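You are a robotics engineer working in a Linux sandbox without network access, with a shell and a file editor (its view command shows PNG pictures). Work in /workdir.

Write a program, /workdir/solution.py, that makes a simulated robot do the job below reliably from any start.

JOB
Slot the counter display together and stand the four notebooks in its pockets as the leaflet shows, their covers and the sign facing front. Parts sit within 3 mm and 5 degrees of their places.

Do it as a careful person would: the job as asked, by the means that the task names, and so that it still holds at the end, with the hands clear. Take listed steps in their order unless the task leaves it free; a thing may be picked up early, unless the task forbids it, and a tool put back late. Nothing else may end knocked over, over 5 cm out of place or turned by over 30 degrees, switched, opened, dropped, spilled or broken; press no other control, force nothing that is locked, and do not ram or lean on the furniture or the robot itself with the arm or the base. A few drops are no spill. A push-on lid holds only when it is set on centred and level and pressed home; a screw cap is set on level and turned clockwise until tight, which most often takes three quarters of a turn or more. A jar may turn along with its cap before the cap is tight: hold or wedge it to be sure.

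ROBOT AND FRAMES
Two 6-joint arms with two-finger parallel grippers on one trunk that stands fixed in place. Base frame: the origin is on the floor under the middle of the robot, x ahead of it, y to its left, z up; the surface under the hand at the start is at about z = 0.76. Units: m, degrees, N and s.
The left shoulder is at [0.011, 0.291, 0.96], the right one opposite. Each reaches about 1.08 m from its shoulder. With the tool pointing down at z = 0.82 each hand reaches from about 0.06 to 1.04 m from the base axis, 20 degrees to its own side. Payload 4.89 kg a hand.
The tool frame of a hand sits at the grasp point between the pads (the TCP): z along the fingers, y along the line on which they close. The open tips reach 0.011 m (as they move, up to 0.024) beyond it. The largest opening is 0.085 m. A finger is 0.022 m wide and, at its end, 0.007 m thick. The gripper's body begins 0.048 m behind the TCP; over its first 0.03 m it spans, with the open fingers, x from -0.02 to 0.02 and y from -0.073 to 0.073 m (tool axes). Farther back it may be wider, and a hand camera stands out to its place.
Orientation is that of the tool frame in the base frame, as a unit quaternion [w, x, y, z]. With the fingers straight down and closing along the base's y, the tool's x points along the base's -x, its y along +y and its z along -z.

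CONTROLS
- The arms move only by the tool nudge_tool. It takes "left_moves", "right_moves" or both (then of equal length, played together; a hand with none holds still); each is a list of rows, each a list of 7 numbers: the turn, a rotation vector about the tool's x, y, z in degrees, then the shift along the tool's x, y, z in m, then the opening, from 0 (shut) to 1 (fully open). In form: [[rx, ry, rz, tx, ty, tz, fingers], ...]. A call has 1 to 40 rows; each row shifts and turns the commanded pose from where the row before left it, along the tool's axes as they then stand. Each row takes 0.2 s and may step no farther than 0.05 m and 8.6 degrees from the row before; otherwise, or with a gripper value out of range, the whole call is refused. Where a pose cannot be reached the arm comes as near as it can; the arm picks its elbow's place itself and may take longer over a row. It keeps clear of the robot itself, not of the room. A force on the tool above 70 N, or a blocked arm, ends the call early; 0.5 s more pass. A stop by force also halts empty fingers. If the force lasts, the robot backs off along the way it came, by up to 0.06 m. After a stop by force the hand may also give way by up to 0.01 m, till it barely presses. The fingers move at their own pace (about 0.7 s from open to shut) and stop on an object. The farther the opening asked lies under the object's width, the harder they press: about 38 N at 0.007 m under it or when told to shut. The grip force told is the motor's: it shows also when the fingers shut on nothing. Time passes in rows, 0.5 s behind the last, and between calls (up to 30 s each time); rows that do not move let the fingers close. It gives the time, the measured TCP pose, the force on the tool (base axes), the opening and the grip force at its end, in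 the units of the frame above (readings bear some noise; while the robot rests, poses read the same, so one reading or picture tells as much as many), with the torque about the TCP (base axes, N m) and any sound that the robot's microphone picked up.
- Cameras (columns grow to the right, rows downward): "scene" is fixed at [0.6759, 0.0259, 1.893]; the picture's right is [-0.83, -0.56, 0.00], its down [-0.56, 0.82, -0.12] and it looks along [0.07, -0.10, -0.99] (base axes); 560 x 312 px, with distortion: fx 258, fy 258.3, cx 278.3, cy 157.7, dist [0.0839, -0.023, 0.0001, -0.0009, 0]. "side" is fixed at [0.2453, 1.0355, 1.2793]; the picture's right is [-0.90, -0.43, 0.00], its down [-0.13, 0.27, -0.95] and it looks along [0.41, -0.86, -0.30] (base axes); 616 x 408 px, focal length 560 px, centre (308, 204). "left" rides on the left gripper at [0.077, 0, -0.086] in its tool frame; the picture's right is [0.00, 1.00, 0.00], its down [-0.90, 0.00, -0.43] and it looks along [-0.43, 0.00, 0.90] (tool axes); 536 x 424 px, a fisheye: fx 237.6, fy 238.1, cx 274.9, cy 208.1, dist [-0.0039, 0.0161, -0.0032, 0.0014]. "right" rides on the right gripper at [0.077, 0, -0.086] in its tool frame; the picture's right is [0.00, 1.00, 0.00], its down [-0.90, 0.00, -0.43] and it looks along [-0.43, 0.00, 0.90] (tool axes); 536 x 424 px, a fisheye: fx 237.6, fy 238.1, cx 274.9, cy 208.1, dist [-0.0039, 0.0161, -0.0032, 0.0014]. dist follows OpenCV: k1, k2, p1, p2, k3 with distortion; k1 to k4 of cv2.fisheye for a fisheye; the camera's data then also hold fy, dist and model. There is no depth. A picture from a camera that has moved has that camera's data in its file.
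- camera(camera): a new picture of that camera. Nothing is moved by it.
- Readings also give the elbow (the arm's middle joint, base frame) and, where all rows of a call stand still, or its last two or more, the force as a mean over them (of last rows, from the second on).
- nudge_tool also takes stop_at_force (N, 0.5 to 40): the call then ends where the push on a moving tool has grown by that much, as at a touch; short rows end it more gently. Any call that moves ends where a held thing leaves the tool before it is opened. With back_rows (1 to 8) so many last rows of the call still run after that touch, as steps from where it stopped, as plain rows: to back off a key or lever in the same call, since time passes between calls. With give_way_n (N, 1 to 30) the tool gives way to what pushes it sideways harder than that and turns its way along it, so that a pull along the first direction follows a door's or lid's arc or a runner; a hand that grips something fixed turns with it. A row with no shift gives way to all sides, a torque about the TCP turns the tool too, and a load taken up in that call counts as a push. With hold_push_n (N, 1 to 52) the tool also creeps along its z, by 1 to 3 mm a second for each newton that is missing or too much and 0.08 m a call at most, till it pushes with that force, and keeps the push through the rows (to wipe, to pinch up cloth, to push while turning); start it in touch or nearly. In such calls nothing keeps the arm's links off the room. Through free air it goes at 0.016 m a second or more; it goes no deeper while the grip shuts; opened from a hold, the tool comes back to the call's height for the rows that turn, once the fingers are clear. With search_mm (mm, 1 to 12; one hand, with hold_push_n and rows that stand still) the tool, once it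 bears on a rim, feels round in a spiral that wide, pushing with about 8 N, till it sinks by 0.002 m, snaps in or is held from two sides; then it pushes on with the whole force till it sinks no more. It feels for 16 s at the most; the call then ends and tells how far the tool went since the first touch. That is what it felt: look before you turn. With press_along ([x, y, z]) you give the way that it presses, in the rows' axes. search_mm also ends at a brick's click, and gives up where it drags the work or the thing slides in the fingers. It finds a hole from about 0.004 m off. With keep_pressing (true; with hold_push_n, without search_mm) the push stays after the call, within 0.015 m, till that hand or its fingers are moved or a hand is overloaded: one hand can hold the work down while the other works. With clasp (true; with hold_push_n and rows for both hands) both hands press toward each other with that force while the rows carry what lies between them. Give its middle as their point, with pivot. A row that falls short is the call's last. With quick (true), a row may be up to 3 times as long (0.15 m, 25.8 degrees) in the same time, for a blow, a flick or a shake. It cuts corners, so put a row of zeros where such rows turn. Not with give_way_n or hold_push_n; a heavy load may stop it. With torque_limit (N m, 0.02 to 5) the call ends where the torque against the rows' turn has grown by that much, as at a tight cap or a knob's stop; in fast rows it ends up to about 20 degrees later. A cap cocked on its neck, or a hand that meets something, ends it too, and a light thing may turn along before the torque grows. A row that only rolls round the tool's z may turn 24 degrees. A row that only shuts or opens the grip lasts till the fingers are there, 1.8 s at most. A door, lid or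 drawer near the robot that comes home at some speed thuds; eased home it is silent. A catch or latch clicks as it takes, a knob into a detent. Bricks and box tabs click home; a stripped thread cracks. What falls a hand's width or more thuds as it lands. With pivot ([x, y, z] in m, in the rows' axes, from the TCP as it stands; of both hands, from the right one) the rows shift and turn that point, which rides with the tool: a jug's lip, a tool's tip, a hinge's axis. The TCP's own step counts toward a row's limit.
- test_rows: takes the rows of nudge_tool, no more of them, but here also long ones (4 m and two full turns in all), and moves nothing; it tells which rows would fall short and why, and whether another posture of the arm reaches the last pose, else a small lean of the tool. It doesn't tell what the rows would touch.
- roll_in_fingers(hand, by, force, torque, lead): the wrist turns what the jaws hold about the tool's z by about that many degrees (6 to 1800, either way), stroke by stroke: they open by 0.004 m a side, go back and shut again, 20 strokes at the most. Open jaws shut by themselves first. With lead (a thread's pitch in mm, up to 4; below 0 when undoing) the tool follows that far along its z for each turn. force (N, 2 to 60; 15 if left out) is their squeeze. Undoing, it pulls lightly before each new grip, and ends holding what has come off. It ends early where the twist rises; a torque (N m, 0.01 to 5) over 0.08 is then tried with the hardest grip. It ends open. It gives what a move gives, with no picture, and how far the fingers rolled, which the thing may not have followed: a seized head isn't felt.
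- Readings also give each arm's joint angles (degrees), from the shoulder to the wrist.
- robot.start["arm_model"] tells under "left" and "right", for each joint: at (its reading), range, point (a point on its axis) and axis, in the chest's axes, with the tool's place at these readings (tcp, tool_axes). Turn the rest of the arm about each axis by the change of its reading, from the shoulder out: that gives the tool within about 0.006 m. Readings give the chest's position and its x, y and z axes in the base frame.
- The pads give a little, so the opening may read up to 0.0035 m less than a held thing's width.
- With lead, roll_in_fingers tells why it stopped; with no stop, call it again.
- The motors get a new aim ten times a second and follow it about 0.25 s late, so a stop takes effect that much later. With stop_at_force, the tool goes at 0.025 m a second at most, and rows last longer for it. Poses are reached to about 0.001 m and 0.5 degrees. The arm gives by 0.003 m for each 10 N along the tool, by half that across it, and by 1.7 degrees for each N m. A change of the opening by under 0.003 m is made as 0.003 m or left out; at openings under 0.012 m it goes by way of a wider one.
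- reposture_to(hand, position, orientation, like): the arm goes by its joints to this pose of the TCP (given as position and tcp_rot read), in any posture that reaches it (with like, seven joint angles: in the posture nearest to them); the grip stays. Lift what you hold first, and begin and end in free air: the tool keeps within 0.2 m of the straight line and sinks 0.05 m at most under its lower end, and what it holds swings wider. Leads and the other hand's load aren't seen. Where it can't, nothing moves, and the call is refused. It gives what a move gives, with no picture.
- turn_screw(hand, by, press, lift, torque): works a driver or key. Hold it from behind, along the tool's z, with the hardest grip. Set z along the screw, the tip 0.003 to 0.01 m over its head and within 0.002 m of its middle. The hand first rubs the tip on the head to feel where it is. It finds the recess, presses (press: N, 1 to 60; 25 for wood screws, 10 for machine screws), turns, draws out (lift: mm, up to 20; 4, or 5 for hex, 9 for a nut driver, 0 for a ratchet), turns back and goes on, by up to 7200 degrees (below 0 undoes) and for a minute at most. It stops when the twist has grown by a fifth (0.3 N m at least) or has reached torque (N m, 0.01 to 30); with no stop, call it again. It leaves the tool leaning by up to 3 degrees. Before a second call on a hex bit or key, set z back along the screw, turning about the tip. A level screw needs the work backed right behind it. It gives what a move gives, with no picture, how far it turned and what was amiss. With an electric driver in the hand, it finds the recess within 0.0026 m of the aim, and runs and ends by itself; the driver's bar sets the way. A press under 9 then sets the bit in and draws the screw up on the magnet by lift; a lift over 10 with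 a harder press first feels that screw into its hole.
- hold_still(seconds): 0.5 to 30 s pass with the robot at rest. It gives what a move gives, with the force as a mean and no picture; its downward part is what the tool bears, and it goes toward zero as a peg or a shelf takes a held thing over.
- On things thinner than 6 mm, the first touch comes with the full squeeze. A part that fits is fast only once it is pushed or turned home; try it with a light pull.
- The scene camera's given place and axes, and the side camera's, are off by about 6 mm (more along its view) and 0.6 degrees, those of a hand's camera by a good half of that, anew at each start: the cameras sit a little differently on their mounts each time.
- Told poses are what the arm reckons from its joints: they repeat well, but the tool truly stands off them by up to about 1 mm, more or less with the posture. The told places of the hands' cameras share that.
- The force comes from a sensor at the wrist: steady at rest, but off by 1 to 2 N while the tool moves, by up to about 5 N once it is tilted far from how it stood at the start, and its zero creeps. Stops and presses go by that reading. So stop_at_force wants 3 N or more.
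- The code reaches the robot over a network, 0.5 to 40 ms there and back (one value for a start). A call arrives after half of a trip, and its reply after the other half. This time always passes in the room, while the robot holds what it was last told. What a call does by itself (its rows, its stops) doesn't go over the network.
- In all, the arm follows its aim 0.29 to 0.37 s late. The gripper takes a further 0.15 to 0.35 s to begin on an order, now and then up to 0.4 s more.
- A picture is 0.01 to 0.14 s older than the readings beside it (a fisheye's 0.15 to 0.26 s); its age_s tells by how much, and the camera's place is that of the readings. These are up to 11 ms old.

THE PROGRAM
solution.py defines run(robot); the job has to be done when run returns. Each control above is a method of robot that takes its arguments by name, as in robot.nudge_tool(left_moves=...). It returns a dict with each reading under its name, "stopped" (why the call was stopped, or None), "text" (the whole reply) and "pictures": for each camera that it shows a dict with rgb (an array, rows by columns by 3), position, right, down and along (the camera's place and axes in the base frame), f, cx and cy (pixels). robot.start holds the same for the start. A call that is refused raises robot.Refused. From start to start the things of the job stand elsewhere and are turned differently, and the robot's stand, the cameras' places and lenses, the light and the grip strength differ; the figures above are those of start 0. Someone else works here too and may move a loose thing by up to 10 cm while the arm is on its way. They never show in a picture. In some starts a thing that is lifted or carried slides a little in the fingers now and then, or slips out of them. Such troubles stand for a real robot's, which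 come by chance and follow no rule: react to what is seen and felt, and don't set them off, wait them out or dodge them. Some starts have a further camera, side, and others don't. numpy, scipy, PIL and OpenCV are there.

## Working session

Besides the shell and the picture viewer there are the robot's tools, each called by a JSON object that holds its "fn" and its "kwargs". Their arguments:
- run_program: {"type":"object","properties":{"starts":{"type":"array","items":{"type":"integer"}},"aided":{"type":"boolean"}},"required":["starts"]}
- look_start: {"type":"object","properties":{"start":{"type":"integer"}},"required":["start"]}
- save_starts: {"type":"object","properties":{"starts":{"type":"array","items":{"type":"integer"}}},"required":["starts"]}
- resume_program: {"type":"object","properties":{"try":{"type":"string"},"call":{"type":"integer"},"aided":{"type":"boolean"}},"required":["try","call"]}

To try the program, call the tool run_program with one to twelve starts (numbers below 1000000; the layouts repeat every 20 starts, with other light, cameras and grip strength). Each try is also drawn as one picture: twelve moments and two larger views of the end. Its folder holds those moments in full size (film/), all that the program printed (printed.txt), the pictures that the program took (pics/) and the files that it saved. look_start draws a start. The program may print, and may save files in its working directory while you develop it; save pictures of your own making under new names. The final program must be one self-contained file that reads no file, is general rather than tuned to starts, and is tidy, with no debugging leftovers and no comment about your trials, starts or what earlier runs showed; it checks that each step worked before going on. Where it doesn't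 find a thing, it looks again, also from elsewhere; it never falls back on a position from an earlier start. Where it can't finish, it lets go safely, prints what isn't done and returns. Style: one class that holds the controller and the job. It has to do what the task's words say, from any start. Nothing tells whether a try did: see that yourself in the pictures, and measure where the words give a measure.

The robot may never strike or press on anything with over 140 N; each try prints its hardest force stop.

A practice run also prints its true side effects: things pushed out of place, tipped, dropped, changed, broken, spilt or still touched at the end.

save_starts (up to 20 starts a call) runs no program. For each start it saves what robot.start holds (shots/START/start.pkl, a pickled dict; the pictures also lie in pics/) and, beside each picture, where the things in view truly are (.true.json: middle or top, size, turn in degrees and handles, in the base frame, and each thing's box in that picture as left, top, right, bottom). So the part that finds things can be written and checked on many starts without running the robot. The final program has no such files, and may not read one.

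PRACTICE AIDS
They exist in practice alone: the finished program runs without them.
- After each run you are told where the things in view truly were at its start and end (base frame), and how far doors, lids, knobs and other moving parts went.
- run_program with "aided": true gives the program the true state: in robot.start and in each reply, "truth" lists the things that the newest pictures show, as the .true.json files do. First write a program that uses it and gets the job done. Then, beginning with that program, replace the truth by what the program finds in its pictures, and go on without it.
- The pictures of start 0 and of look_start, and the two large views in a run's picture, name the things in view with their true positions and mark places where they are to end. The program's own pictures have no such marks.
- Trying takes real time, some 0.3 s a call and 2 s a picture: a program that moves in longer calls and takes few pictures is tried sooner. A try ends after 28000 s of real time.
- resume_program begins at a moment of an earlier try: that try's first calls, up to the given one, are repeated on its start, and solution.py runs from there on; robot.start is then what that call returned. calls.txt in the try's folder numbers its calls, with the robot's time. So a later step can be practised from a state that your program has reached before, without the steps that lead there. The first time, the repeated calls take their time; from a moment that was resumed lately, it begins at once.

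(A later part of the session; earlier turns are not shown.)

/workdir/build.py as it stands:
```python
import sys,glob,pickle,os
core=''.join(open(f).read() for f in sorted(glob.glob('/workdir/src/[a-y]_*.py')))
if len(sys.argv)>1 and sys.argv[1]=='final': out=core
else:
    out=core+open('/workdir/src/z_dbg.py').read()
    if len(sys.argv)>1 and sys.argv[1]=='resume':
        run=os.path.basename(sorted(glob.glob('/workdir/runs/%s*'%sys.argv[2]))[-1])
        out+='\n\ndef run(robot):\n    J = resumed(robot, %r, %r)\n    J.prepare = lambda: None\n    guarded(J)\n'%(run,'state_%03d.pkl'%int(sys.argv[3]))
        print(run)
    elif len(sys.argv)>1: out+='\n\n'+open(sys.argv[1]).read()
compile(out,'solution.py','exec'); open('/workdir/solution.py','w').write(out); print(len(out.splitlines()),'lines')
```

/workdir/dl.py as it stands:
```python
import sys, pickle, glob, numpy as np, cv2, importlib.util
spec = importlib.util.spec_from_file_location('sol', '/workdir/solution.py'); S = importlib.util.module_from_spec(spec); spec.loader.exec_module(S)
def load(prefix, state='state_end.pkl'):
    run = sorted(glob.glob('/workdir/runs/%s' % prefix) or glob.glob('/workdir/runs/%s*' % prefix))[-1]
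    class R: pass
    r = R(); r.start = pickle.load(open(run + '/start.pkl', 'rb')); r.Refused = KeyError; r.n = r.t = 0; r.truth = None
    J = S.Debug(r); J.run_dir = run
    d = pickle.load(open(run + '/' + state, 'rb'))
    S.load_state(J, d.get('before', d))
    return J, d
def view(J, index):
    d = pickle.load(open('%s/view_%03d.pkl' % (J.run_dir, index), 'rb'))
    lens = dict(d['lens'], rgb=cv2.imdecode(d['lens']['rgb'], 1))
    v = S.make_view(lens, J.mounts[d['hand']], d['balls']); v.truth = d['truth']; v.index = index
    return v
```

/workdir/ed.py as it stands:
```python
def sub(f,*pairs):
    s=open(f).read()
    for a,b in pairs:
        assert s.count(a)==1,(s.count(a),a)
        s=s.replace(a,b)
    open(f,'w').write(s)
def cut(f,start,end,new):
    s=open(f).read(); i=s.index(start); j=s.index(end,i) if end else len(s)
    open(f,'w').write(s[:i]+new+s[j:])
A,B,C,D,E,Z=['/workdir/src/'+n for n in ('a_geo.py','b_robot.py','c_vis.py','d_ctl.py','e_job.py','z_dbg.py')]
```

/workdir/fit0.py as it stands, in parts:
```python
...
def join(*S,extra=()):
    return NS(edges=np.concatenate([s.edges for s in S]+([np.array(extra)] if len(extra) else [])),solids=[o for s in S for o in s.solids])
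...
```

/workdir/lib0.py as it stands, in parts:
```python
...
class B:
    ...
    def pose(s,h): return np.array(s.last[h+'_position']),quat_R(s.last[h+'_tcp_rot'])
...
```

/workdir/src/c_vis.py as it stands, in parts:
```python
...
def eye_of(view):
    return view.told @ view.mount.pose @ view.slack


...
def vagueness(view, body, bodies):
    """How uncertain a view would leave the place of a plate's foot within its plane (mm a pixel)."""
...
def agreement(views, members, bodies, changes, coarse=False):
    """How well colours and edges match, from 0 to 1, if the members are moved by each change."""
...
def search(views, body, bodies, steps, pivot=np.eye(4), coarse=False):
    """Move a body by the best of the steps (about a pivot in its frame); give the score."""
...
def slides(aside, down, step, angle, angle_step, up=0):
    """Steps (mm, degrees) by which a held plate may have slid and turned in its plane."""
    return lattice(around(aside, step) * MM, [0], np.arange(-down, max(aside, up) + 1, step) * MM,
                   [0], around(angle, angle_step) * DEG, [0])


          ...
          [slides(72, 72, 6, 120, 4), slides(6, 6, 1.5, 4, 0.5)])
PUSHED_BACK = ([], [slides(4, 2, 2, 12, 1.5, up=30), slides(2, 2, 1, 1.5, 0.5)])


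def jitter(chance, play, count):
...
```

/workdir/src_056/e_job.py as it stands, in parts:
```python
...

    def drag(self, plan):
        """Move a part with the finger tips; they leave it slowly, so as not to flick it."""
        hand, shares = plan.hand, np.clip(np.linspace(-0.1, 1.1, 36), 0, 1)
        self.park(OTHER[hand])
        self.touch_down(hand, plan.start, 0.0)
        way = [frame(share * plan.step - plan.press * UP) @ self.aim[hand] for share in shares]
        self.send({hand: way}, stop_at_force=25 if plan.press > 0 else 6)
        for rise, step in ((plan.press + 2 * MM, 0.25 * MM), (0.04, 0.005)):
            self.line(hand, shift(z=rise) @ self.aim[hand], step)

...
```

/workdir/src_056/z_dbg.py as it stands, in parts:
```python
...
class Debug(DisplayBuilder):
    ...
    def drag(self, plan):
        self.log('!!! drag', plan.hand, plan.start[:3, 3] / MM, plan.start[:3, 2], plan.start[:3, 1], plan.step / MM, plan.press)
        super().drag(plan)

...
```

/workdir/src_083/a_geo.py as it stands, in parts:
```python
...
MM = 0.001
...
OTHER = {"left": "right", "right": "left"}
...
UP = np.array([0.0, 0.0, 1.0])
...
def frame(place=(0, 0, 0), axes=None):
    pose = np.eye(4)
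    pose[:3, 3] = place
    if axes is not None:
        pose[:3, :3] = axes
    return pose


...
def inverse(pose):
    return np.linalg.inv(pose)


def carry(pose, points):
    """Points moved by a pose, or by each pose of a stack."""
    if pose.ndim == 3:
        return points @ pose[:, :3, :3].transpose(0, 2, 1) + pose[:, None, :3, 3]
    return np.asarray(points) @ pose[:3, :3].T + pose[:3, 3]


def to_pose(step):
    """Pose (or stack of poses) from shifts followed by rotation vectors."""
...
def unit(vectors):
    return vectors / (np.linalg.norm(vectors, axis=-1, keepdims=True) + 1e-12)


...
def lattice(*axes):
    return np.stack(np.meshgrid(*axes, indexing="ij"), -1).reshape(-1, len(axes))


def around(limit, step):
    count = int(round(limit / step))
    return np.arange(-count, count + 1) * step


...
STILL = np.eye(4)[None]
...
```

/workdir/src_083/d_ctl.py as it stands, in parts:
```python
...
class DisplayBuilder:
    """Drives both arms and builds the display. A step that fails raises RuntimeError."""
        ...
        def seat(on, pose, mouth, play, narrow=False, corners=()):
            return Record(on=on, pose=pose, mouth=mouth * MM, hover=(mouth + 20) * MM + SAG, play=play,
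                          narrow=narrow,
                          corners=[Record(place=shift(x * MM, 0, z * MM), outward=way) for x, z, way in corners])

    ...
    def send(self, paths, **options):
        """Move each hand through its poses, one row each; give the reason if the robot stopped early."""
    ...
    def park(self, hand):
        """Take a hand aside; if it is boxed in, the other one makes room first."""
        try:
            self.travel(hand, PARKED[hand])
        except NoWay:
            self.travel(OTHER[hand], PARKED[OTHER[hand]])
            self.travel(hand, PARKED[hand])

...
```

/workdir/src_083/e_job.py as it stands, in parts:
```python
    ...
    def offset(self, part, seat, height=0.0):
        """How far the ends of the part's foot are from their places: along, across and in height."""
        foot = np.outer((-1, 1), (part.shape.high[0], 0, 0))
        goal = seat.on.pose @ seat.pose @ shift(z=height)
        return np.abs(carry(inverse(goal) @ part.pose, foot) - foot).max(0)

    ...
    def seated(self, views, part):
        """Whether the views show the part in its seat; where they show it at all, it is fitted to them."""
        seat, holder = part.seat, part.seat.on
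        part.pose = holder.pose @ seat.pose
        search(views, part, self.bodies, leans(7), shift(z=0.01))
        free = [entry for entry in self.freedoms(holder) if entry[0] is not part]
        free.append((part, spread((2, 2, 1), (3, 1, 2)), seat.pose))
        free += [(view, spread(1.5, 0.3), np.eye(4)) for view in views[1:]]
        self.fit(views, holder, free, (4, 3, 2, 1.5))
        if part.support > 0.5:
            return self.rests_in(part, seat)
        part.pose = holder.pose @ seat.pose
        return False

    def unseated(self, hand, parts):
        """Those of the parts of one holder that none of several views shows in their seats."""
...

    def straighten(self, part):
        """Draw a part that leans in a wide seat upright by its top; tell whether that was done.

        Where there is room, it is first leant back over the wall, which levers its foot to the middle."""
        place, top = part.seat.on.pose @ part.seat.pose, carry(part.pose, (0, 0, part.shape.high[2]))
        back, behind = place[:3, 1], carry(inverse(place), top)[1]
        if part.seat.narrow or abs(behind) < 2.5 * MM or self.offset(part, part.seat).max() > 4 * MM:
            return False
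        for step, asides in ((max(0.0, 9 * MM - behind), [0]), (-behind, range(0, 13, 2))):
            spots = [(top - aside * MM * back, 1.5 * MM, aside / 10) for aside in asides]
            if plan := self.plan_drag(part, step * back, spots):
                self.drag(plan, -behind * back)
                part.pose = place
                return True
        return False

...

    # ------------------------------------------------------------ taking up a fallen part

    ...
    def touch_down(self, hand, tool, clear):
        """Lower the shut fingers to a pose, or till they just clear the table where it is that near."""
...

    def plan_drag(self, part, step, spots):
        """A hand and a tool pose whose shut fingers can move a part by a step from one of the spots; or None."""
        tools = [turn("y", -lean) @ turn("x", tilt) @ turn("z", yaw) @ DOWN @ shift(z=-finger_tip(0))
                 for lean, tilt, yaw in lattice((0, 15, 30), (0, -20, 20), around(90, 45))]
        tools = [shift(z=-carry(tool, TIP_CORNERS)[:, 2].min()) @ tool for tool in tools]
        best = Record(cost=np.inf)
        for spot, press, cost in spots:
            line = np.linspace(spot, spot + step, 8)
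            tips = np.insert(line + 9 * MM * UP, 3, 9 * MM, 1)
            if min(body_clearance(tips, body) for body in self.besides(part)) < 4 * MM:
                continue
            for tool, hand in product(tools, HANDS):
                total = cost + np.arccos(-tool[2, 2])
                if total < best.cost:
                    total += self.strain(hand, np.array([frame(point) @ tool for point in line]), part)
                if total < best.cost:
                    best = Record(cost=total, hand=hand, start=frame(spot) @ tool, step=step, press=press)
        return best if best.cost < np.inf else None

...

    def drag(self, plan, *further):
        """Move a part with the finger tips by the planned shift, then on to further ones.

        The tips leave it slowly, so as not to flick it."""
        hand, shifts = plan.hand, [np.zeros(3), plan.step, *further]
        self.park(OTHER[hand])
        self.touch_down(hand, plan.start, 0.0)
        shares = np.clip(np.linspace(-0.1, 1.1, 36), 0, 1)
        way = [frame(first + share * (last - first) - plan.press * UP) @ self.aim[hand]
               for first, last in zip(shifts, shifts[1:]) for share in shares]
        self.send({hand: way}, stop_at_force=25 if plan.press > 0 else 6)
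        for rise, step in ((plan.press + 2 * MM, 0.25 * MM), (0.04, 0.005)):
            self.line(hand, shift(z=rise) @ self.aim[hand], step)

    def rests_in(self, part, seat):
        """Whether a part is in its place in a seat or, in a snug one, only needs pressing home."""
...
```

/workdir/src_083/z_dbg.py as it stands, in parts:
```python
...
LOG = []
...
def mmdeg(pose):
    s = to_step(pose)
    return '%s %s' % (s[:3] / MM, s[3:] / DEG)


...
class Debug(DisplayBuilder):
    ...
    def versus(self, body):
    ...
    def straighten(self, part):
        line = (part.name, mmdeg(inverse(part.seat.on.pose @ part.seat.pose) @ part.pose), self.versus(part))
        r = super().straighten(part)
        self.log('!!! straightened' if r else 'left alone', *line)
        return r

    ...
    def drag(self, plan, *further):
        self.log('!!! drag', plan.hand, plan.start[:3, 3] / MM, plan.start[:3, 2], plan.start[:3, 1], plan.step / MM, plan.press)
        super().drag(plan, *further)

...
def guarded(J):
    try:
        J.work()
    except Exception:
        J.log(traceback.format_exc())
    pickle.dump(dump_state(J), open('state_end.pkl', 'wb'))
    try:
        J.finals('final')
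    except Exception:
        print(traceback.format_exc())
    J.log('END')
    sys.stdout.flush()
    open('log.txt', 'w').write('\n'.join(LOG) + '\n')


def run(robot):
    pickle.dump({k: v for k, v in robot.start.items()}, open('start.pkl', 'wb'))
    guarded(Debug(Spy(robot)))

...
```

View /workdir/v/show.png

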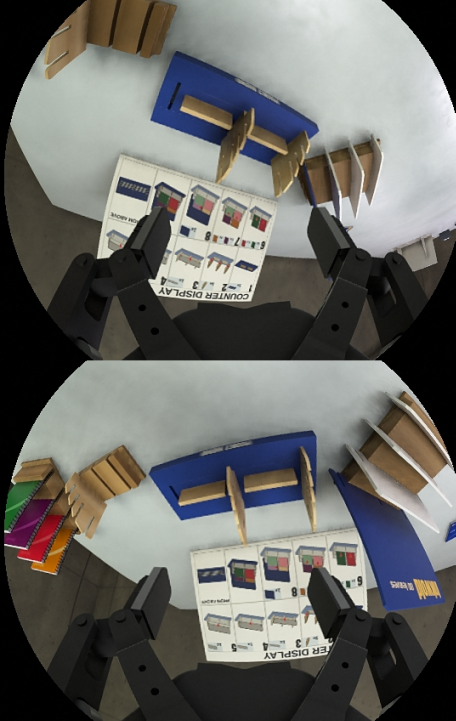

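```bash
cd /workdir && python3 build.py && cat > t_seat2.py <<'E'
from dl import *
k,n=int(sys.argv[1]),int(sys.argv[2])
files=[f for p in sys.argv[3:] for f in sorted(glob.glob('runs/%s*/case_*_seated.pkl'%p))]
for f in files[k::n]:
    d=pickle.load(open(f,'rb'))
    if 'cheek' not in d['body']: continue
    J,d=load(f.split('/')[1],f.split('/')[2])
    part=[p for p in J.parts if p.name==d['body']][0]
    if not part.seat.corners: continue
    try: views=[view(J,i) for i in d['views']]
    except Exception as e: continue
    J.robot.truth=views[-1].truth
    r=S.DisplayBuilder.seated(J,views,part); s=part.support
    vg=min(S.vagueness(v,part,J.bodies) for v in views)
    eye=S.eye_of(views[-1])[:3,3]; face=abs(S.unit(eye-(part.pose@part.middle)[:3,3])@part.pose[:3,1])
    p=part.pose=part.seat.on.pose@part.seat.pose
    a0=S.agreement(views,[part],J.bodies,S.STILL,True).mean()
    a1=S.search(views,part,J.bodies,S.slides(2,0,2,12,1.5,up=12),coarse=True)
    print(f.split('/')[1],f.split('/')[2][5:8],part.name,len(views),'OK' if r else 'NO','sup %.2f vague %.2f face %.2f'%(s,vg,face),'gain %.3f'%(a1-a0),S.mmdeg(S.inverse(p)@part.pose),J.versus(part)[-7:],flush=True)
E
(python3 t_seat2.py 0 2 085 083 081 080 079 > v/s0.txt &  python3 t_seat2.py 1 2 085 083 081 080 079 > v/s1.txt; wait); cat v/s0.txt v/s1.txt | sort | sed -E 's/ +/ /g'
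```

```text
2833 lines
079_start107 019 left cheek 1 OK sup 0.73 vague 1.02 face 0.35 gain 0.003 [-0. -0. 2.] [0. 0. 0.] tilt 1
079_start107 026 middle cheek 1 OK sup 0.72 vague 0.98 face 0.36 gain 0.007 [-2. 0. 2.] [-0. 0. -0.] tilt 1
079_start107 033 right cheek 1 OK sup 0.74 vague 1.01 face 0.35 gain 0.004 [ 2. 0. -0.] [ 0. -1.5 0. ] tilt 0
079_start111 023 left cheek 1 OK sup 0.74 vague 0.96 face 0.36 gain 0.013 [2. 0. 2.] [-0. 0. 0.] tilt 1
079_start111 030 middle cheek 1 OK sup 0.77 vague 0.97 face 0.35 gain 0.005 [0. 0. 0.] [0. 1.5 0. ] tilt 0
079_start111 037 right cheek 1 OK sup 0.79 vague 0.97 face 0.35 gain 0.010 [2. 0. 0.] [-0. 0. 0.] tilt 1
079_start112 018 left cheek 1 OK sup 0.65 vague 0.97 face 0.36 gain 0.006 [0. 0. 2.] [ 0. 1.5 -0. ] tilt 1
079_start112 026 middle cheek 1 OK sup 0.70 vague 1.10 face 0.33 gain 0.041 [-2. -0. 0.] [ 0. 6. -0.] tilt 2
079_start112 033 right cheek 1 OK sup 0.72 vague 1.02 face 0.35 gain 0.008 [-0. -0. 0.] [-0. 1.5 0. ] tilt 1
079_start124 018 left cheek 1 OK sup 0.66 vague 1.51 face 0.40 gain 0.000 [0. 0. 0.] [-0. 0. 0.] tilt 1
079_start124 026 middle cheek 1 OK sup 0.72 vague 1.03 face 0.34 gain 0.004 [ 0. -0. 2.] [ 0. -0. 0.] tilt 0
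079_start124 033 right cheek 1 OK sup 0.73 vague 0.99 face 0.35 gain 0.013 [-2. 0. 2.] [-0. 1.5 0. ] tilt 1
079_start202 018 left cheek 1 OK sup 0.76 vague 0.97 face 0.35 gain 0.008 [ 0. 0. -0.] [-0. 1.5 0. ] tilt 1
079_start202 025 middle cheek 1 OK sup 0.75 vague 0.96 face 0.36 gain 0.009 [0. 0. 0.] [ 0. 1.5 -0. ] tilt 1
079_start202 032 right cheek 1 OK sup 0.72 vague 0.98 face 0.35 gain 0.003 [0. 0. 2.] [0. 1.5 0. ] tilt 1
079_start203 018 left cheek 1 OK sup 0.60 vague 1.06 face 0.34 gain 0.015 [0. 0. 0.] [ 0. 1.5 -0. ] tilt 1
079_start203 025 middle cheek 1 OK sup 0.64 vague 0.95 face 0.38 gain 0.009 [0. 0. 2.] [-0. -1.5 0. ] tilt 1
079_start203 032 right cheek 1 OK sup 0.69 vague 0.99 face 0.36 gain 0.000 [ 0. -0. 0.] [ 0. -0. -0.] tilt 1
080_start130 018 left cheek 1 OK sup 0.69 vague 0.95 face 0.35 gain 0.011 [0. 0. 0.] [-0. 1.5 -0. ] tilt 1
080_start130 025 middle cheek 1 OK sup 0.73 vague 0.93 face 0.36 gain 0.012 [0. 0. 2.] [-0. 1.5 -0. ] tilt 1
080_start130 032 right cheek 1 OK sup 0.66 vague 0.94 face 0.36 gain 0.007 [0. 0. 2.] [0. 1.5 0. ] tilt 1
080_start135 018 left cheek 1 OK sup 0.59 vague 0.95 face 0.35 gain 0.009 [ 0. -0. -0.] [-0. 1.5 -0. ] tilt 0
080_start135 025 middle cheek 1 OK sup 0.61 vague 0.97 face 0.35 gain 0.000 [ 0. -0. -0.] [-0. -0. -0.] tilt 0
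080_start135 033 right cheek 1 OK sup 0.63 vague 0.98 face 0.35 gain 0.019 [ 2. 0. -0.] [ 0. -0. -0.] tilt 0
080_start136 018 left cheek 1 OK sup 0.66 vague 1.03 face 0.35 gain 0.011 [-0. 0. 0.] [-0. 1.5 0. ] tilt 0
080_start136 025 middle cheek 1 OK sup 0.69 vague 0.97 face 0.36 gain 0.006 [ 2. -0. 2.] [-0. -1.5 0. ] tilt 1
080_start136 032 right cheek 1 OK sup 0.68 vague 0.98 face 0.35 gain 0.014 [ 0. 0. -0.] [-0. 3. 0.] tilt 1
080_start149 019 left cheek 1 OK sup 0.73 vague 0.93 face 0.36 gain 0.008 [2. 0. 2.] [-0. -0. 0.] tilt 1
080_start149 026 middle cheek 1 OK sup 0.76 vague 0.94 face 0.36 gain 0.005 [-2. 0. 2.] [-0. 3. 0.] tilt 1
080_start149 033 right cheek 1 OK sup 0.75 vague 0.91 face 0.37 gain 0.008 [-2. -0. 2.] [-0. 1.5 0. ] tilt 1
080_start300 018 left cheek 1 OK sup 0.67 vague 0.95 face 0.36 gain 0.000 [-2. 0. 0.] [ 0. 3. -0.] tilt 0
080_start300 025 middle cheek 1 OK sup 0.65 vague 0.95 face 0.36 gain 0.000 [ 2. -0. 0.] [-0. -0. 0.] tilt 0
080_start300 032 right cheek 1 OK sup 0.69 vague 0.96 face 0.36 gain 0.012 [ 0. 0. -0.] [ 0. 1.5 -0. ] tilt 1
080_start301 018 left cheek 1 OK sup 0.63 vague 0.99 face 0.35 gain 0.011 [ 0. 0. -0.] [ 0. 1.5 -0. ] tilt 1
080_start301 025 middle cheek 1 OK sup 0.67 vague 1.05 face 0.34 gain 0.024 [ 0. -0. 0.] [ 0. 3. -0.] tilt 1
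080_start301 032 right cheek 1 OK sup 0.67 vague 1.04 face 0.34 gain 0.028 [2. 0. 0.] [-0. 0. 0.] tilt 1
080_start302 018 left cheek 1 OK sup 0.75 vague 0.94 face 0.36 gain 0.004 [ 2. -0. 0.] [ 0. 0. -0.] tilt 0
080_start302 025 middle cheek 1 OK sup 0.71 vague 0.92 face 0.37 gain 0.011 [ 2. -0. 0.] [-0. -0. 0.] tilt 0
080_start302 032 right cheek 1 OK sup 0.70 vague 0.91 face 0.37 gain 0.008 [2. 0. 0.] [ 0. -1.5 0. ] tilt 1
080_start303 018 left cheek 1 OK sup 0.51 vague 0.96 face 0.36 gain 0.006 [0. 0. 0.] [-0. 1.5 -0. ] tilt 0
080_start303 025 middle cheek 1 OK sup 0.60 vague 0.97 face 0.35 gain 0.014 [ 2. 0. -0.] [-0. 0. 0.] tilt 0
080_start303 032 right cheek 1 OK sup 0.56 vague 0.95 face 0.36 gain 0.003 [0. 0. 0.] [-0. 1.5 -0. ] tilt 1
081_start304 018 left cheek 1 OK sup 0.65 vague 1.41 face 0.41 gain 0.035 [ 2. -0. 4.] [-0. 0. 0.] tilt 1
081_start304 025 middle cheek 1 OK sup 0.63 vague 0.95 face 0.36 gain 0.008 [2. 0. 0.] [0. 0. 0.] tilt 0
081_start304 032 right cheek 1 OK sup 0.63 vague 0.94 face 0.37 gain 0.004 [-2. 0. -0.] [ 0. 3. -0.] tilt 0
081_start305 019 left cheek 1 OK sup 0.75 vague 1.00 face 0.35 gain 0.008 [0. 0. 0.] [ 0. 1.5 -0. ] tilt 1
081_start305 026 middle cheek 1 OK sup 0.76 vague 0.96 face 0.36 gain 0.014 [-0. -0. 2.] [-0. 1.5 -0. ] tilt 1
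081_start305 033 right cheek 1 OK sup 0.70 vague 0.99 face 0.35 gain 0.012 [0. 0. 0.] [0. 1.5 0. ] tilt 1
081_start306 024 left cheek 1 OK sup 0.69 vague 1.03 face 0.35 gain 0.016 [ 2. 0. -0.] [ 0. -0. -0.] tilt 0
081_start306 031 middle cheek 1 OK sup 0.65 vague 0.95 face 0.37 gain 0.012 [-0. -0. 2.] [-0. 0. -0.] tilt 1
081_start306 038 right cheek 1 OK sup 0.66 vague 0.98 face 0.36 gain 0.002 [ 2. 0. -0.] [-0. -0. -0.] tilt 0
081_start307 018 left cheek 1 OK sup 0.76 vague 1.05 face 0.34 gain 0.006 [-2. 0. 0.] [-0. 3. -0.] tilt 1
081_start307 025 middle cheek 1 OK sup 0.58 vague 0.98 face 0.37 gain 0.009 [-2. 0. 2.] [0. 1.5 0. ] tilt 1
081_start307 032 right cheek 1 OK sup 0.63 vague 1.03 face 0.35 gain 0.019 [-2. 0. 0.] [-0. 3. 0.] tilt 1
081_start308 018 left cheek 1 OK sup 0.75 vague 0.90 face 0.36 gain 0.028 [-2. -0. 2.] [0. 3. 0.] tilt 2
081_start308 025 middle cheek 1 OK sup 0.74 vague 0.96 face 0.36 gain 0.006 [2. 0. 0.] [ 0. -1.5 0. ] tilt 0
081_start308 032 right cheek 1 OK sup 0.72 vague 0.94 face 0.37 gain 0.031 [ 2. 0. -0.] [-0. 1.5 0. ] tilt 2
081_start309 018 left cheek 1 OK sup 0.77 vague 0.93 face 0.36 gain 0.003 [ 0. -0. -0.] [-0. 1.5 0. ] tilt 1
081_start309 025 middle cheek 1 OK sup 0.76 vague 0.93 face 0.36 gain 0.009 [-0. 0. 2.] [-0. 1.5 0. ] tilt 1
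081_start309 032 right cheek 1 OK sup 0.80 vague 0.93 face 0.36 gain 0.005 [ 0. 0. -0.] [ 0. 1.5 -0. ] tilt 1
081_start310 018 left cheek 1 OK sup 0.73 vague 0.99 face 0.35 gain 0.003 [ 2. -0. -0.] [-0. -0. 0.] tilt 0
081_start310 025 middle cheek 1 OK sup 0.71 vague 1.06 face 0.34 gain 0.030 [ 2. 0. -0.] [-0. 1.5 0. ] tilt 1
081_start310 043 right cheek 1 OK sup 0.65 vague 1.03 face 0.34 gain 0.002 [ 0. -0. 0.] [0. 1.5 0. ] tilt 1
081_start311 018 left cheek 1 OK sup 0.69 vague 0.99 face 0.35 gain 0.000 [-0. -0. 0.] [-0. -0. -0.] tilt 0
081_start311 025 middle cheek 1 OK sup 0.73 vague 0.95 face 0.35 gain 0.005 [2. 0. 2.] [ 0. -1.5 0. ] tilt 0
081_start311 032 right cheek 1 OK sup 0.72 vague 0.94 face 0.36 gain 0.010 [-2. 0. 2.] [ 0. 1.5 -0. ] tilt 0
083_start312 018 left cheek 1 OK sup 0.67 vague 1.04 face 0.35 gain 0.015 [-2. -0. 0.] [0. 4.5 0. ] tilt 1
083_start312 025 middle cheek 1 OK sup 0.70 vague 1.03 face 0.35 gain 0.029 [2. 0. 0.] [ 0. -0. 0.] tilt 1
083_start312 032 right cheek 1 OK sup 0.69 vague 0.98 face 0.37 gain 0.010 [ 2. -0. 2.] [-0. -1.5 0. ] tilt 1
083_start313 018 left cheek 1 OK sup 0.73 vague 1.01 face 0.35 gain 0.000 [ 0. -0. 0.] [ 0. -0. 0.] tilt 1
083_start313 025 middle cheek 1 OK sup 0.72 vague 0.92 face 0.38 gain 0.021 [-0. 0. 4.] [-0. -1.5 -0. ] tilt 2
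083_start313 032 right cheek 1 OK sup 0.74 vague 0.95 face 0.36 gain 0.008 [0. 0. 2.] [-0. 1.5 0. ] tilt 1
083_start314 029 left cheek 1 OK sup 0.79 vague 0.94 face 0.36 gain 0.005 [ 2. -0. 2.] [ 0. -1.5 0. ] tilt 0
083_start315 018 left cheek 1 OK sup 0.64 vague 1.02 face 0.34 gain -0.000 [ 0. -0. 0.] [-0. -0. 0.] tilt 0
083_start315 025 middle cheek 1 OK sup 0.70 vague 1.00 face 0.34 gain 0.012 [-0. 0. 0.] [-0. 1.5 0. ] tilt 0
083_start315 032 right cheek 1 OK sup 0.64 vague 0.95 face 0.35 gain 0.000 [0. 0. 0.] [-0. -0. 0.] tilt 0
083_start316 018 left cheek 1 OK sup 0.68 vague 0.97 face 0.35 gain 0.015 [-0. -0. 0.] [-0. 1.5 -0. ] tilt 0
083_start316 025 middle cheek 1 OK sup 0.68 vague 0.95 face 0.36 gain 0.010 [ 0. 0. -0.] [ 0. 1.5 -0. ] tilt 1
083_start316 032 right cheek 1 OK sup 0.69 vague 0.99 face 0.35 gain 0.009 [2. 0. 0.] [ 0. -0. -0.] tilt 0
083_start317 018 left cheek 1 OK sup 0.63 vague 1.48 face 0.21 gain 0.009 [2. 0. 0.] [ 0. -0. 0.] tilt 1
083_start317 025 middle cheek 1 OK sup 0.54 vague 0.97 face 0.36 gain 0.012 [2. 0. 2.] [-0. -0. 0.] tilt 1
083_start317 032 right cheek 1 OK sup 0.56 vague 0.97 face 0.36 gain 0.006 [-2. 0. 2.] [0. 1.5 0. ] tilt 0
085_start314 006 middle cheek 1 NO sup 0.44 vague 0.95 face 0.35 gain 0.094 [0. 0. 6.] [-0. 7.5 -0. ] tilt 9
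085_start314 008 middle cheek 1 OK sup 0.57 vague 1.56 face 0.19 gain 0.075 [-2. 0. 10.] [0. 9. 0.] tilt 9
085_start314 015 right cheek 1 OK sup 0.75 vague 0.92 face 0.37 gain 0.008 [2. 0. 2.] [-0. -3. 0.] tilt 1
```

```bash
cd /workdir && cat > e15.py <<'E'
from ed import *
sub(C,('''slides(2, 2, 1, 1.5, 0.5)])
''','''slides(2, 2, 1, 1.5, 0.5)])
RAISED = np.r_[STILL, to_pose(slides(2, 0, 2, 12, 1.5, up=12))]
'''))
sub(E,('''        if part.support > 0.5:
            return self.rests_in(part, seat)
''','''        matches = agreement(views, [part], self.bodies, part.pose @ RAISED @ inverse(part.pose), coarse=True).mean(0)
        if part.support > 0.5 and matches[0] > matches.max() - 0.055:
            return self.rests_in(part, seat)
'''),
('''        """Whether the views show the part in its seat; where they show it at all, it is fitted to them."""
''','''        """Whether the views show the part in its seat rather than raised from it.

        Where they show it at all, it is fitted to them."""
'''))
E
python3 e15.py && python3 build.py && cat > t_seat2.py <<'E'
from dl import *
k,n=int(sys.argv[1]),int(sys.argv[2])
files=[f for p in sys.argv[3:] for f in sorted(glob.glob('runs/%s*/case_*_seated.pkl'%p))]
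for f in files[k::n]:
    J,d=load(f.split('/')[1],f.split('/')[2])
    part=[p for p in J.parts if p.name==d['body']][0]
    try: views=[view(J,i) for i in d['views']]
    except Exception as e: continue
    J.robot.truth=views[-1].truth
    got=[]
    ag=S.agreement
    def spy(*a,**k):
        r=ag(*a,**k); got.append(r); return r
    S.agreement=spy
    r=S.DisplayBuilder.seated(J,views,part); s=part.support
    S.agreement=ag
    m=got[-1].mean(0)
    print('%.3f'%(m.max()-m[0]),f.split('/')[1],f.split('/')[2][5:8],part.name,part.seat.on.name,len(views),'OK' if r else 'NO','sup %.2f'%s,J.versus(part),flush=True)
E
(python3 t_seat2.py 0 2 085 083 081 080 079 > v/s0.txt &  python3 t_seat2.py 1 2 085 083 081 080 079 > v/s1.txt; wait); cat v/s0.txt v/s1.txt | wc -l;  cat v/s0.txt v/s1.txt | sort -r | sed -E 's/ +/ /g' | head -20
```

```text
2837 lines
Still running in the background as job /tmp/bash_jobs.1000/cfad97eed36b (pid 6088).
```

```bash
cd /workdir && cat /tmp/bash_jobs.1000/cfad97eed36b/stdout; for s in 312 313 315 316 317; do grep -E "knocked|then" runs/083_start$s/printed.txt; echo; done; grep -n "def base_shape" -A22 src/a_geo.py; grep -n "def notebook_shape" -A14 src/a_geo.py
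```

```text
2837 lines
699
0.071 085_start314 006 middle cheek base 1 NO sup 0.44 vs truth [-7.28 0.5 -8.21] yaw -0.3 tilt 9
0.048 085_start314 008 middle cheek base 1 OK sup 0.57 vs truth [-6.34 -0.83 -8.36] yaw 1.5 tilt 9
0.037 083_start312 171 purple notebook base 1 NO sup 0.70 vs truth [ 0.64 0.11 -1.21] yaw -0.2 tilt 3
0.036 081_start310 210 orange notebook base 1 NO sup 0.67 vs truth [-0.46 0.93 -0.39] yaw -0.6 tilt 1
0.034 083_start312 181 purple notebook base 1 NO sup 0.70 vs truth [ 0.46 0.7 -0.87] yaw -0.9 tilt 3
0.033 083_start312 194 purple notebook base 1 NO sup 0.71 vs truth [ 0.28 0.24 -1.22] yaw -0.2 tilt 3
0.029 083_start312 161 purple notebook base 1 NO sup 0.70 vs truth [ 0.63 0.07 -1.17] yaw -0.0 tilt 3
0.029 080_start136 069 purple notebook base 2 OK sup 0.87 vs truth [-0.86 -0.02 -1.16] yaw -0.0 tilt 0
0.026 079_start124 018 left cheek base 1 OK sup 0.66 vs truth [-0.05 -0.63 -1.35] yaw 0.2 tilt 1
0.025 081_start311 066 green notebook base 1 OK sup 0.68 vs truth [ 0.48 -2.31 -2.17] yaw 0.6 tilt 0
0.025 080_start302 074 orange notebook base 2 OK sup 0.73 vs truth [-0.92 -3.46 -1.22] yaw 0.4 tilt 0
0.025 080_start136 064 red notebook base 2 OK sup 0.86 vs truth [-1.48 -0.09 -1. ] yaw -0.1 tilt 0
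0.024 083_start312 158 purple notebook base 1 NO sup 0.68 vs truth [ 0.54 -0.27 -1.07] yaw 0.3 tilt 3
0.024 083_start312 081 orange notebook base 2 OK sup 0.78 vs truth [ 0.1 -0.56 -0.95] yaw -0.3 tilt 0
0.022 085_start314 068 green notebook base 1 OK sup 0.77 vs truth [-0.86 0.1 -0.69] yaw -0.3 tilt 0
0.022 081_start307 070 purple notebook base 2 OK sup 0.88 vs truth [ 0.6 -0.23 -1.33] yaw -0.2 tilt 0
0.020 083_start313 113 purple notebook base 1 NO sup 0.67 vs truth [-1.23 -2.33 0.33] yaw -0.2 tilt 2
0.020 083_start313 098 green notebook base 1 OK sup 0.69 vs truth [ 0.44 -0.97 -1.19] yaw 0.8 tilt 0
0.019 085_start314 069 red notebook base 1 OK sup 0.84 vs truth [-0.21 0.19 -0.43] yaw -0.1 tilt 0
0.019 083_start316 105 purple notebook base 1 NO sup 0.66 vs truth [-0.9 -0.92 -0.33] yaw -0.3 tilt 3
knocked pur -18 g -1.0 t1 r +0.5 t0 p -6.0 t7 o -0.5 t0
   then ['purple notebook'] g -0.0 t0 r -0.0 t0 p +4.0 t2 o -1.0 t0
knocked red -14 g +1.0 t0 r -5.0 t6 p +4.0 t1 o -0.0 t0
   then ['purple notebook'] g -0.0 t0 r +2.0 t0 p +4.0 t3 o -1.0 t0
knocked ora 12 g -0.0 t0 r +2.0 t0 p +4.0 t3 o +4.0 t5
   then [] g -0.0 t0 r +2.0 t0 p -0.0 t0 o -2.0 t0
knocked gre 9 g -0.0 t0 r +2.0 t0 p -0.0 t0 o -2.0 t0
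   then [] g -0.0 t0 r +2.0 t0 p -0.0 t0 o -2.0 t0

knocked pur -18 g -1.0 t1 r -0.5 t0 p -6.0 t6 o +0.5 t0
   then ['purple notebook'] g +0.0 t0 r -1.0 t0 p +4.0 t3 o -0.0 t0
knocked red -14 g +0.0 t0 r -5.5 t7 p +4.0 t2 o +0.5 t0
   then ['purple notebook'] g +0.0 t0 r +2.0 t0 p +4.0 t3 o -0.0 t0
knocked ora 12 g +0.0 t0 r +2.0 t0 p +4.0 t3 o +4.0 t5
   then [] g +0.0 t0 r +2.0 t0 p +1.0 t0 o -2.0 t0
knocked gre 9 g +0.0 t0 r +2.0 t0 p +1.0 t0 o -1.0 t1
   then [] g +0.0 t0 r +2.0 t0 p +1.0 t0 o -1.0 t1

knocked pur -18 g -4.0 t6 r -0.0 t0 p -7.0 t7 o +1.0 t0
   then ['purple notebook'] g +2.0 t0 r -1.0 t0 p +4.0 t3 o -0.0 t0
knocked red -14 g +2.0 t1 r -5.0 t6 p +4.0 t2 o +1.0 t0
   then ['purple notebook'] g +2.0 t0 r +2.0 t0 p +4.0 t3 o -0.0 t0
knocked ora 12 g +2.0 t0 r +2.0 t0 p +4.0 t3 o +4.0 t5
   then [] g +2.0 t0 r +2.0 t0 p -0.0 t0 o -3.0 t0
knocked gre 9 g +2.0 t0 r +2.0 t0 p -0.0 t0 o -3.0 t0
   then [] g +2.0 t0 r +2.0 t0 p -0.0 t0 o -3.0 t0

knocked pur -18 g -0.0 t0 r -0.0 t0 p +3.0 t3 o -1.0 t0
   then [] g -0.0 t0 r -0.0 t0 p -0.0 t0 o -1.0 t0
knocked red -14 g -0.0 t0 r -4.5 t5 p -0.0 t0 o -0.5 t0
   then [] g -0.0 t0 r +1.5 t0 p -0.0 t0 o -0.5 t0
knocked ora 12 g -0.0 t0 r +1.0 t0 p -0.0 t0 o +4.0 t5
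   then [] g -0.0 t0 r +1.0 t0 p -0.0 t0 o -1.0 t1
knocked gre 9 g -0.0 t0 r +1.0 t0 p -0.0 t0 o -1.0 t1
   then [] g -0.0 t0 r +1.0 t0 p -0.0 t0 o -1.0 t1

knocked pur -18 g -1.0 t1 r +0.0 t0 p -6.0 t6 o +1.0 t0
   then [] g +0.0 t0 r -1.0 t0 p -0.0 t0 o -0.0 t0
knocked red -14 g +1.0 t0 r -5.0 t6 p +1.0 t0 o +1.0 t0
   then [] g +1.0 t0 r +2.0 t1 p +1.0 t0 o +1.0 t0
knocked ora 12 g +0.0 t0 r +2.0 t0 p -0.0 t0 o +4.0 t5
   then [] g +0.0 t0 r +2.0 t0 p -0.0 t0 o -3.0 t0
knocked gre 9 g +0.0 t0 r +2.0 t0 p -0.0 t0 o -3.0 t0
   then [] g +0.0 t0 r +2.0 t0 p -0.0 t0 o -3.0 t0

226:def base_shape():
227-    shape = joined(box((-60, 60), (-125, 125), (0, BASE_TOP), "blue"),
228-                   box((-11.8, -4.2), (14.5, 88.5), (BASE_TOP, RISER_TOP), "wood"),
229-                   box((-11.8, -4.2), (-88.5, -14.5), (BASE_TOP, RISER_TOP), "wood"))
230-    slots = []
231-    for y in CHEEK_PLACES:
232-        corners = MM * np.array([(-25.3, y - HALF_SLOT, BASE_TOP), (25.3, y - HALF_SLOT, BASE_TOP),
233-                                 (25.3, y + HALF_SLOT, BASE_TOP), (-25.3, y + HALF_SLOT, BASE_TOP)])
234-        for a, b in zip(corners, np.roll(corners, -1, 0)):
235-            slots += edge_samples(a, b, UP, UP)
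236-    shape.edges = np.concatenate([shape.edges[shape.edges[:, 0, 2] > 5 * MM], slots])
237-    return shape
238-
239-
240-def cheek_shape():
241-    def top(x):
242-        return min(96, 50 + 0.762 * (x + 46))
243-
244-    outline = [(-46, TAB), (-25, TAB), (-25, 4), (-22.5, 0), (22.5, 0), (25, 4), (25, TAB),
245-               (46, TAB), (46, 92), (44, 96)]
246-    for x, depth in reversed(CHEEK_SLOTS.values()):
247-        back, front = x + HALF_SLOT, x - HALF_SLOT
248-        outline += [(back + 2, top(back)), (back, top(back) - 4), (back, TAB + depth),
267:def notebook_shape(colour):
268-    """A notebook; on the left its covers end within the spiral."""
269-    shape = box((-47, 47), (-3.5, 3.5), (0, 146), colour, "white")
270-    spine = [edge_samples((-41.5 * MM, 3.5 * MM * side, 0), (-41.5 * MM, 3.5 * MM * side, 0.146),
271-                          (0, side, 0), (0, side, 0)) for side in (-1, 1)]
272-    shape.edges = np.concatenate([shape.edges[shape.edges[:, 0, 0] > -38 * MM], *spine])
273-    shape.colours[shape.skin[:, 0, 0] < -38 * MM] = "any"
274-    shape.prints = [mark((-32, 30), -3.5, (-0.002, 0.45, 105), 10), mark((-32, 30), 3.5, (0.002, -0.45, 41), 10),
275-                    mark((3, 37), -3.5, [16], 10), mark((6, 36), -3.5, [133], 8), mark((-22, 4), 3.5, [121], 16)]
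276-    return shape
277-
278-
279-def leaflet_shape():
280-    """The leaning leaflet on its foot; only its face is looked for."""
281-    shape = prism([(0, 0), (200, 0), (156, 268), (152, 270), (0, 6)], -210, 210, "cream")
```

```bash
cd /workdir && cat > e16.py <<'E'
from ed import *
sub(E,('matches.max() - 0.055','matches.max() - 0.04'))
cut(E,'    def straighten(self, part):','    # ------------------------------------------------------------ taking up a fallen part','''    def straighten(self, part, lever):
        """Move the top of a part that leans in a wide seat; tell whether that was done.

        To lever its foot to the middle, the top is leant back over the wall, where there is room.
        Else it is drawn upright, with upright fingers, as slanting ones would wedge it away."""
        place, top = part.seat.on.pose @ part.seat.pose, carry(part.pose, (0, 0, part.shape.high[2]))
        back, behind = place[:3, 1], carry(inverse(place), top)[1]
        if part.seat.narrow or abs(behind) < 2.5 * MM or self.offset(part, part.seat).max() > 4 * MM:
            return False
        spots = [(top - aside * MM * back, 1.5 * MM, aside / 30) for aside in range(0, 13, 2)]
        plan = (lever and self.plan_drag(part, max(0.0, 0.01 - behind) * back, spots[:1])
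                or self.plan_drag(part, -behind * back, spots, slants=(0, 4)))
        if plan:
            self.drag(plan)
            part.pose = place
        return bool(plan)

    def stand_up(self, hand, parts):
        """Set upright those of the parts that lean in their seats; give those that are not in place then."""
        for tries_left in (4, 3, 2, 1, 0):
            astray = self.unseated(hand, parts)
            if not (tries_left and [part for part in astray if self.straighten(part, lever=tries_left % 2 == 0)]):
                return astray
            self.poor_views = []

''')
sub(E,('def plan_drag(self, part, step, spots):','def plan_drag(self, part, step, spots, slants=(0, 15, 30)):'),
('lattice((0, 15, 30), (0, -20, 20), around(90, 45))]','lattice(slants, (0, -20, 20), around(90, 45))]'))
cut(E,'    def drag(self, plan, *further):','        self.send({hand: way}, stop_at_force=25','''    def drag(self, plan):
        """Move a part with the finger tips by the planned shift; they leave it slowly, so as not to flick it."""
        hand = plan.hand
        self.park(OTHER[hand])
        self.touch_down(hand, plan.start, 0.0)
        way = [frame(share * plan.step - plan.press * UP) @ self.aim[hand]
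               for share in np.clip(np.linspace(-0.1, 1.1, 36), 0, 1)]
''')
sub(Z,('def straighten(self, part):','def straighten(self, part, lever):'),('super().straighten(part)','super().straighten(part, lever)'),
('def drag(self, plan, *further):','def drag(self, plan):'),('super().drag(plan, *further)','super().drag(plan)'))
E
cat ed.py; python3 e16.py && python3 build.py x71.py && grep -n "def drag" -A14 src/e_job.py && grep -n "def stand_up" -A14 src/e_job.py
```

```text
def sub(f,*pairs):
    s=open(f).read()
    for a,b in pairs:
        assert s.count(a)==1,(s.count(a),a)
        s=s.replace(a,b)
    open(f,'w').write(s)
def cut(f,start,end,new):
    s=open(f).read(); i=s.index(start); j=s.index(end,i) if end else len(s)
    open(f,'w').write(s[:i]+new+s[j:])
A,B,C,D,E,Z=['/workdir/src/'+n for n in ('a_geo.py','b_robot.py','c_vis.py','d_ctl.py','e_job.py','z_dbg.py')]
2884 lines
661:    def drag(self, plan):
662-        """Move a part with the finger tips by the planned shift; they leave it slowly, so as not to flick it."""
663-        hand = plan.hand
664-        self.park(OTHER[hand])
665-        self.touch_down(hand, plan.start, 0.0)
666-        way = [frame(share * plan.step - plan.press * UP) @ self.aim[hand]
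667-               for share in np.clip(np.linspace(-0.1, 1.1, 36), 0, 1)]
668-        self.send({hand: way}, stop_at_force=25 if plan.press > 0 else 6)
669-        for rise, step in ((plan.press + 2 * MM, 0.25 * MM), (0.04, 0.005)):
670-            self.line(hand, shift(z=rise) @ self.aim[hand], step)
671-
672-    def rests_in(self, part, seat):
673-        """Whether a part is in its place in a seat or, in a snug one, only needs pressing home."""
674-        place = seat.on.pose @ seat.pose
675-        distance, angle = apart(place @ part.middle, part.pose @ part.middle)
416:    def stand_up(self, hand, parts):
417-        """Set upright those of the parts that lean in their seats; give those that are not in place then."""
418-        for tries_left in (4, 3, 2, 1, 0):
419-            astray = self.unseated(hand, parts)
420-            if not (tries_left and [part for part in astray if self.straighten(part, lever=tries_left % 2 == 0)]):
421-                return astray
422-            self.poor_views = []
423-
424-    # ------------------------------------------------------------ taking up a fallen part
425-
426-    def look_round(self, spot, part, sides):
427-        """Pictures from several sides of a spot where a part may be; what stands near it is measured anew."""
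428-        views, target = [], spot + UP * max(0.05, part.middle[2, 3])
429-        for hand, yaw, lean in sides:
430-            self.park(OTHER[hand])
```

```bash
cd /workdir && for f in x71.py x30.py x50.py; do tail -3 $f; done; python3 build.py final && awk 'length>120' solution.py | wc -l
```

```text
        trials(J, [(2 + a, -18), (1 - a, -14), (3 - a, 12), (a, 9)])
    J.build = build
    guarded(J)
    J = Dropper(Spy(robot))
    J.rng = np.random.default_rng(int(abs(robot.start['pictures']['scene']['position'][0]) * 1e5))
    guarded(J)
    J = Mover(Spy(robot))
    J.rng = np.random.default_rng(int(abs(robot.start['pictures']['scene']['position'][0]) * 1e5))
    guarded(J)
2491 lines
0
```

{"fn": "run_program", "kwargs": {"starts": [209,210]}}

```text
start 209: the program ran to its end; ended at 1222 s after 467 calls; force stops 0; side effects: none; picture: runs/086_start209/film.png
truly, at the start (base frame, m): plywood cheek middle [0.8, -0.199, 0.816], turned -85.0 degrees; plywood cheek middle [0.803, -0.239, 0.816], turned -85.0 degrees; plywood cheek middle [0.806, -0.279, 0.816], turned -85.0 degrees; low cross panel middle [0.657, 0.229, 0.795], turned -56.0 degrees; medium cross panel middle [0.698, 0.257, 0.808], turned -56.0 degrees; tall cross panel middle [0.739, 0.286, 0.82], turned -56.0 degrees; display sign middle [0.778, 0.312, 0.881], turned -56.0 degrees; green display notebook middle [0.749, -0.399, 0.841], turned -88.0 degrees; purple display notebook middle [0.799, -0.397, 0.841], turned -88.0 degrees; red display notebook middle [0.849, -0.395, 0.841], turned -88.0 degrees; orange display notebook middle [0.899, -0.393, 0.841], turned -88.0 degrees; panel holder middle [0.719, 0.271, 0.775], turned -56.0 degrees; display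 base middle [0.75, -0.03, 0.785], turned -90.0 degrees; notebook holder middle [0.824, -0.396, 0.781], turned -88.0 degrees; cheek holder middle [0.803, -0.239, 0.773], turned -85.0 degrees
truly, at the end (base frame, m): plywood cheek middle [0.75, 0.075, 0.812], turned -90.0 degrees; plywood cheek middle [0.75, -0.028, 0.812], turned -90.0 degrees; plywood cheek middle [0.75, -0.131, 0.812], turned -90.0 degrees; low cross panel middle [0.718, -0.027, 0.808], turned -90.0 degrees; medium cross panel middle [0.734, -0.027, 0.82], turned -90.0 degrees; tall cross panel middle [0.75, -0.027, 0.833], turned -90.0 degrees; display sign middle [0.78, -0.028, 0.893], turned -90.0 degrees; green display notebook middle [0.727, -0.078, 0.853], turned -90.0 degrees; purple display notebook middle [0.742, -0.078, 0.883], turned -90.0 degrees; red display notebook middle [0.726, 0.025, 0.853], turned -90.0 degrees; orange display notebook middle [0.743, 0.024, 0.883], turned -90.0 degrees; panel holder middle [0.718, 0.271, 0.775], turned -56.0 degrees
The display is complete.

start 210: the program ran to its end; ended at 1256 s after 461 calls; force stops 0; side effects: none; picture: runs/086_start210/film.png
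truly, at the start (base frame, m): plywood cheek middle [0.709, -0.16, 0.816], turned -75.0 degrees; plywood cheek middle [0.719, -0.198, 0.816], turned -75.0 degrees; plywood cheek middle [0.73, -0.237, 0.816], turned -75.0 degrees; low cross panel middle [0.703, 0.303, 0.795], turned -61.0 degrees; medium cross panel middle [0.747, 0.327, 0.808], turned -61.0 degrees; tall cross panel middle [0.79, 0.352, 0.82], turned -61.0 degrees; display sign middle [0.831, 0.375, 0.881], turned -61.0 degrees; green display notebook middle [0.695, -0.389, 0.841], turned -80.0 degrees; purple display notebook middle [0.744, -0.38, 0.841], turned -80.0 degrees; red display notebook middle [0.793, -0.372, 0.841], turned -80.0 degrees; orange display notebook middle [0.842, -0.363, 0.841], turned -80.0 degrees; notebook holder middle [0.768, -0.376, 0.781], turned -80.0 degrees; cheek holder middle [0.719, -0.198, 0.773], turned -75.0 degrees
truly, at the end (base frame, m): plywood cheek middle [0.8, 0.122, 0.812], turned -90.0 degrees; plywood cheek middle [0.8, 0.019, 0.812], turned -90.0 degrees; plywood cheek middle [0.8, -0.084, 0.812], turned -90.0 degrees; low cross panel middle [0.768, 0.019, 0.808], turned -90.0 degrees; medium cross panel middle [0.785, 0.019, 0.82], turned -90.0 degrees; tall cross panel middle [0.8, 0.019, 0.833], turned -90.0 degrees; display sign middle [0.83, 0.019, 0.893], turned -90.0 degrees; green display notebook middle [0.776, -0.033, 0.853], turned -90.0 degrees; purple display notebook middle [0.792, -0.033, 0.883], turned -90.0 degrees; red display notebook middle [0.776, 0.071, 0.853], turned -90.0 degrees; orange display notebook middle [0.791, 0.071, 0.883], turned -90.0 degrees
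The display is complete.
```

```bash
cd /workdir && python3 - <<'E'
from ed import *
sub(Z,("""    open('log.txt', 'w').write('\\n'.join(LOG) + '\\n')
""","""    open('log.txt', 'w').write('\\n'.join(LOG) + '\\n')
    sys.tracebacklimit = 0
    raise SystemError('debug build, ended on purpose')
"""))
E
python3 build.py x71.py
```

```text
2886 lines
```

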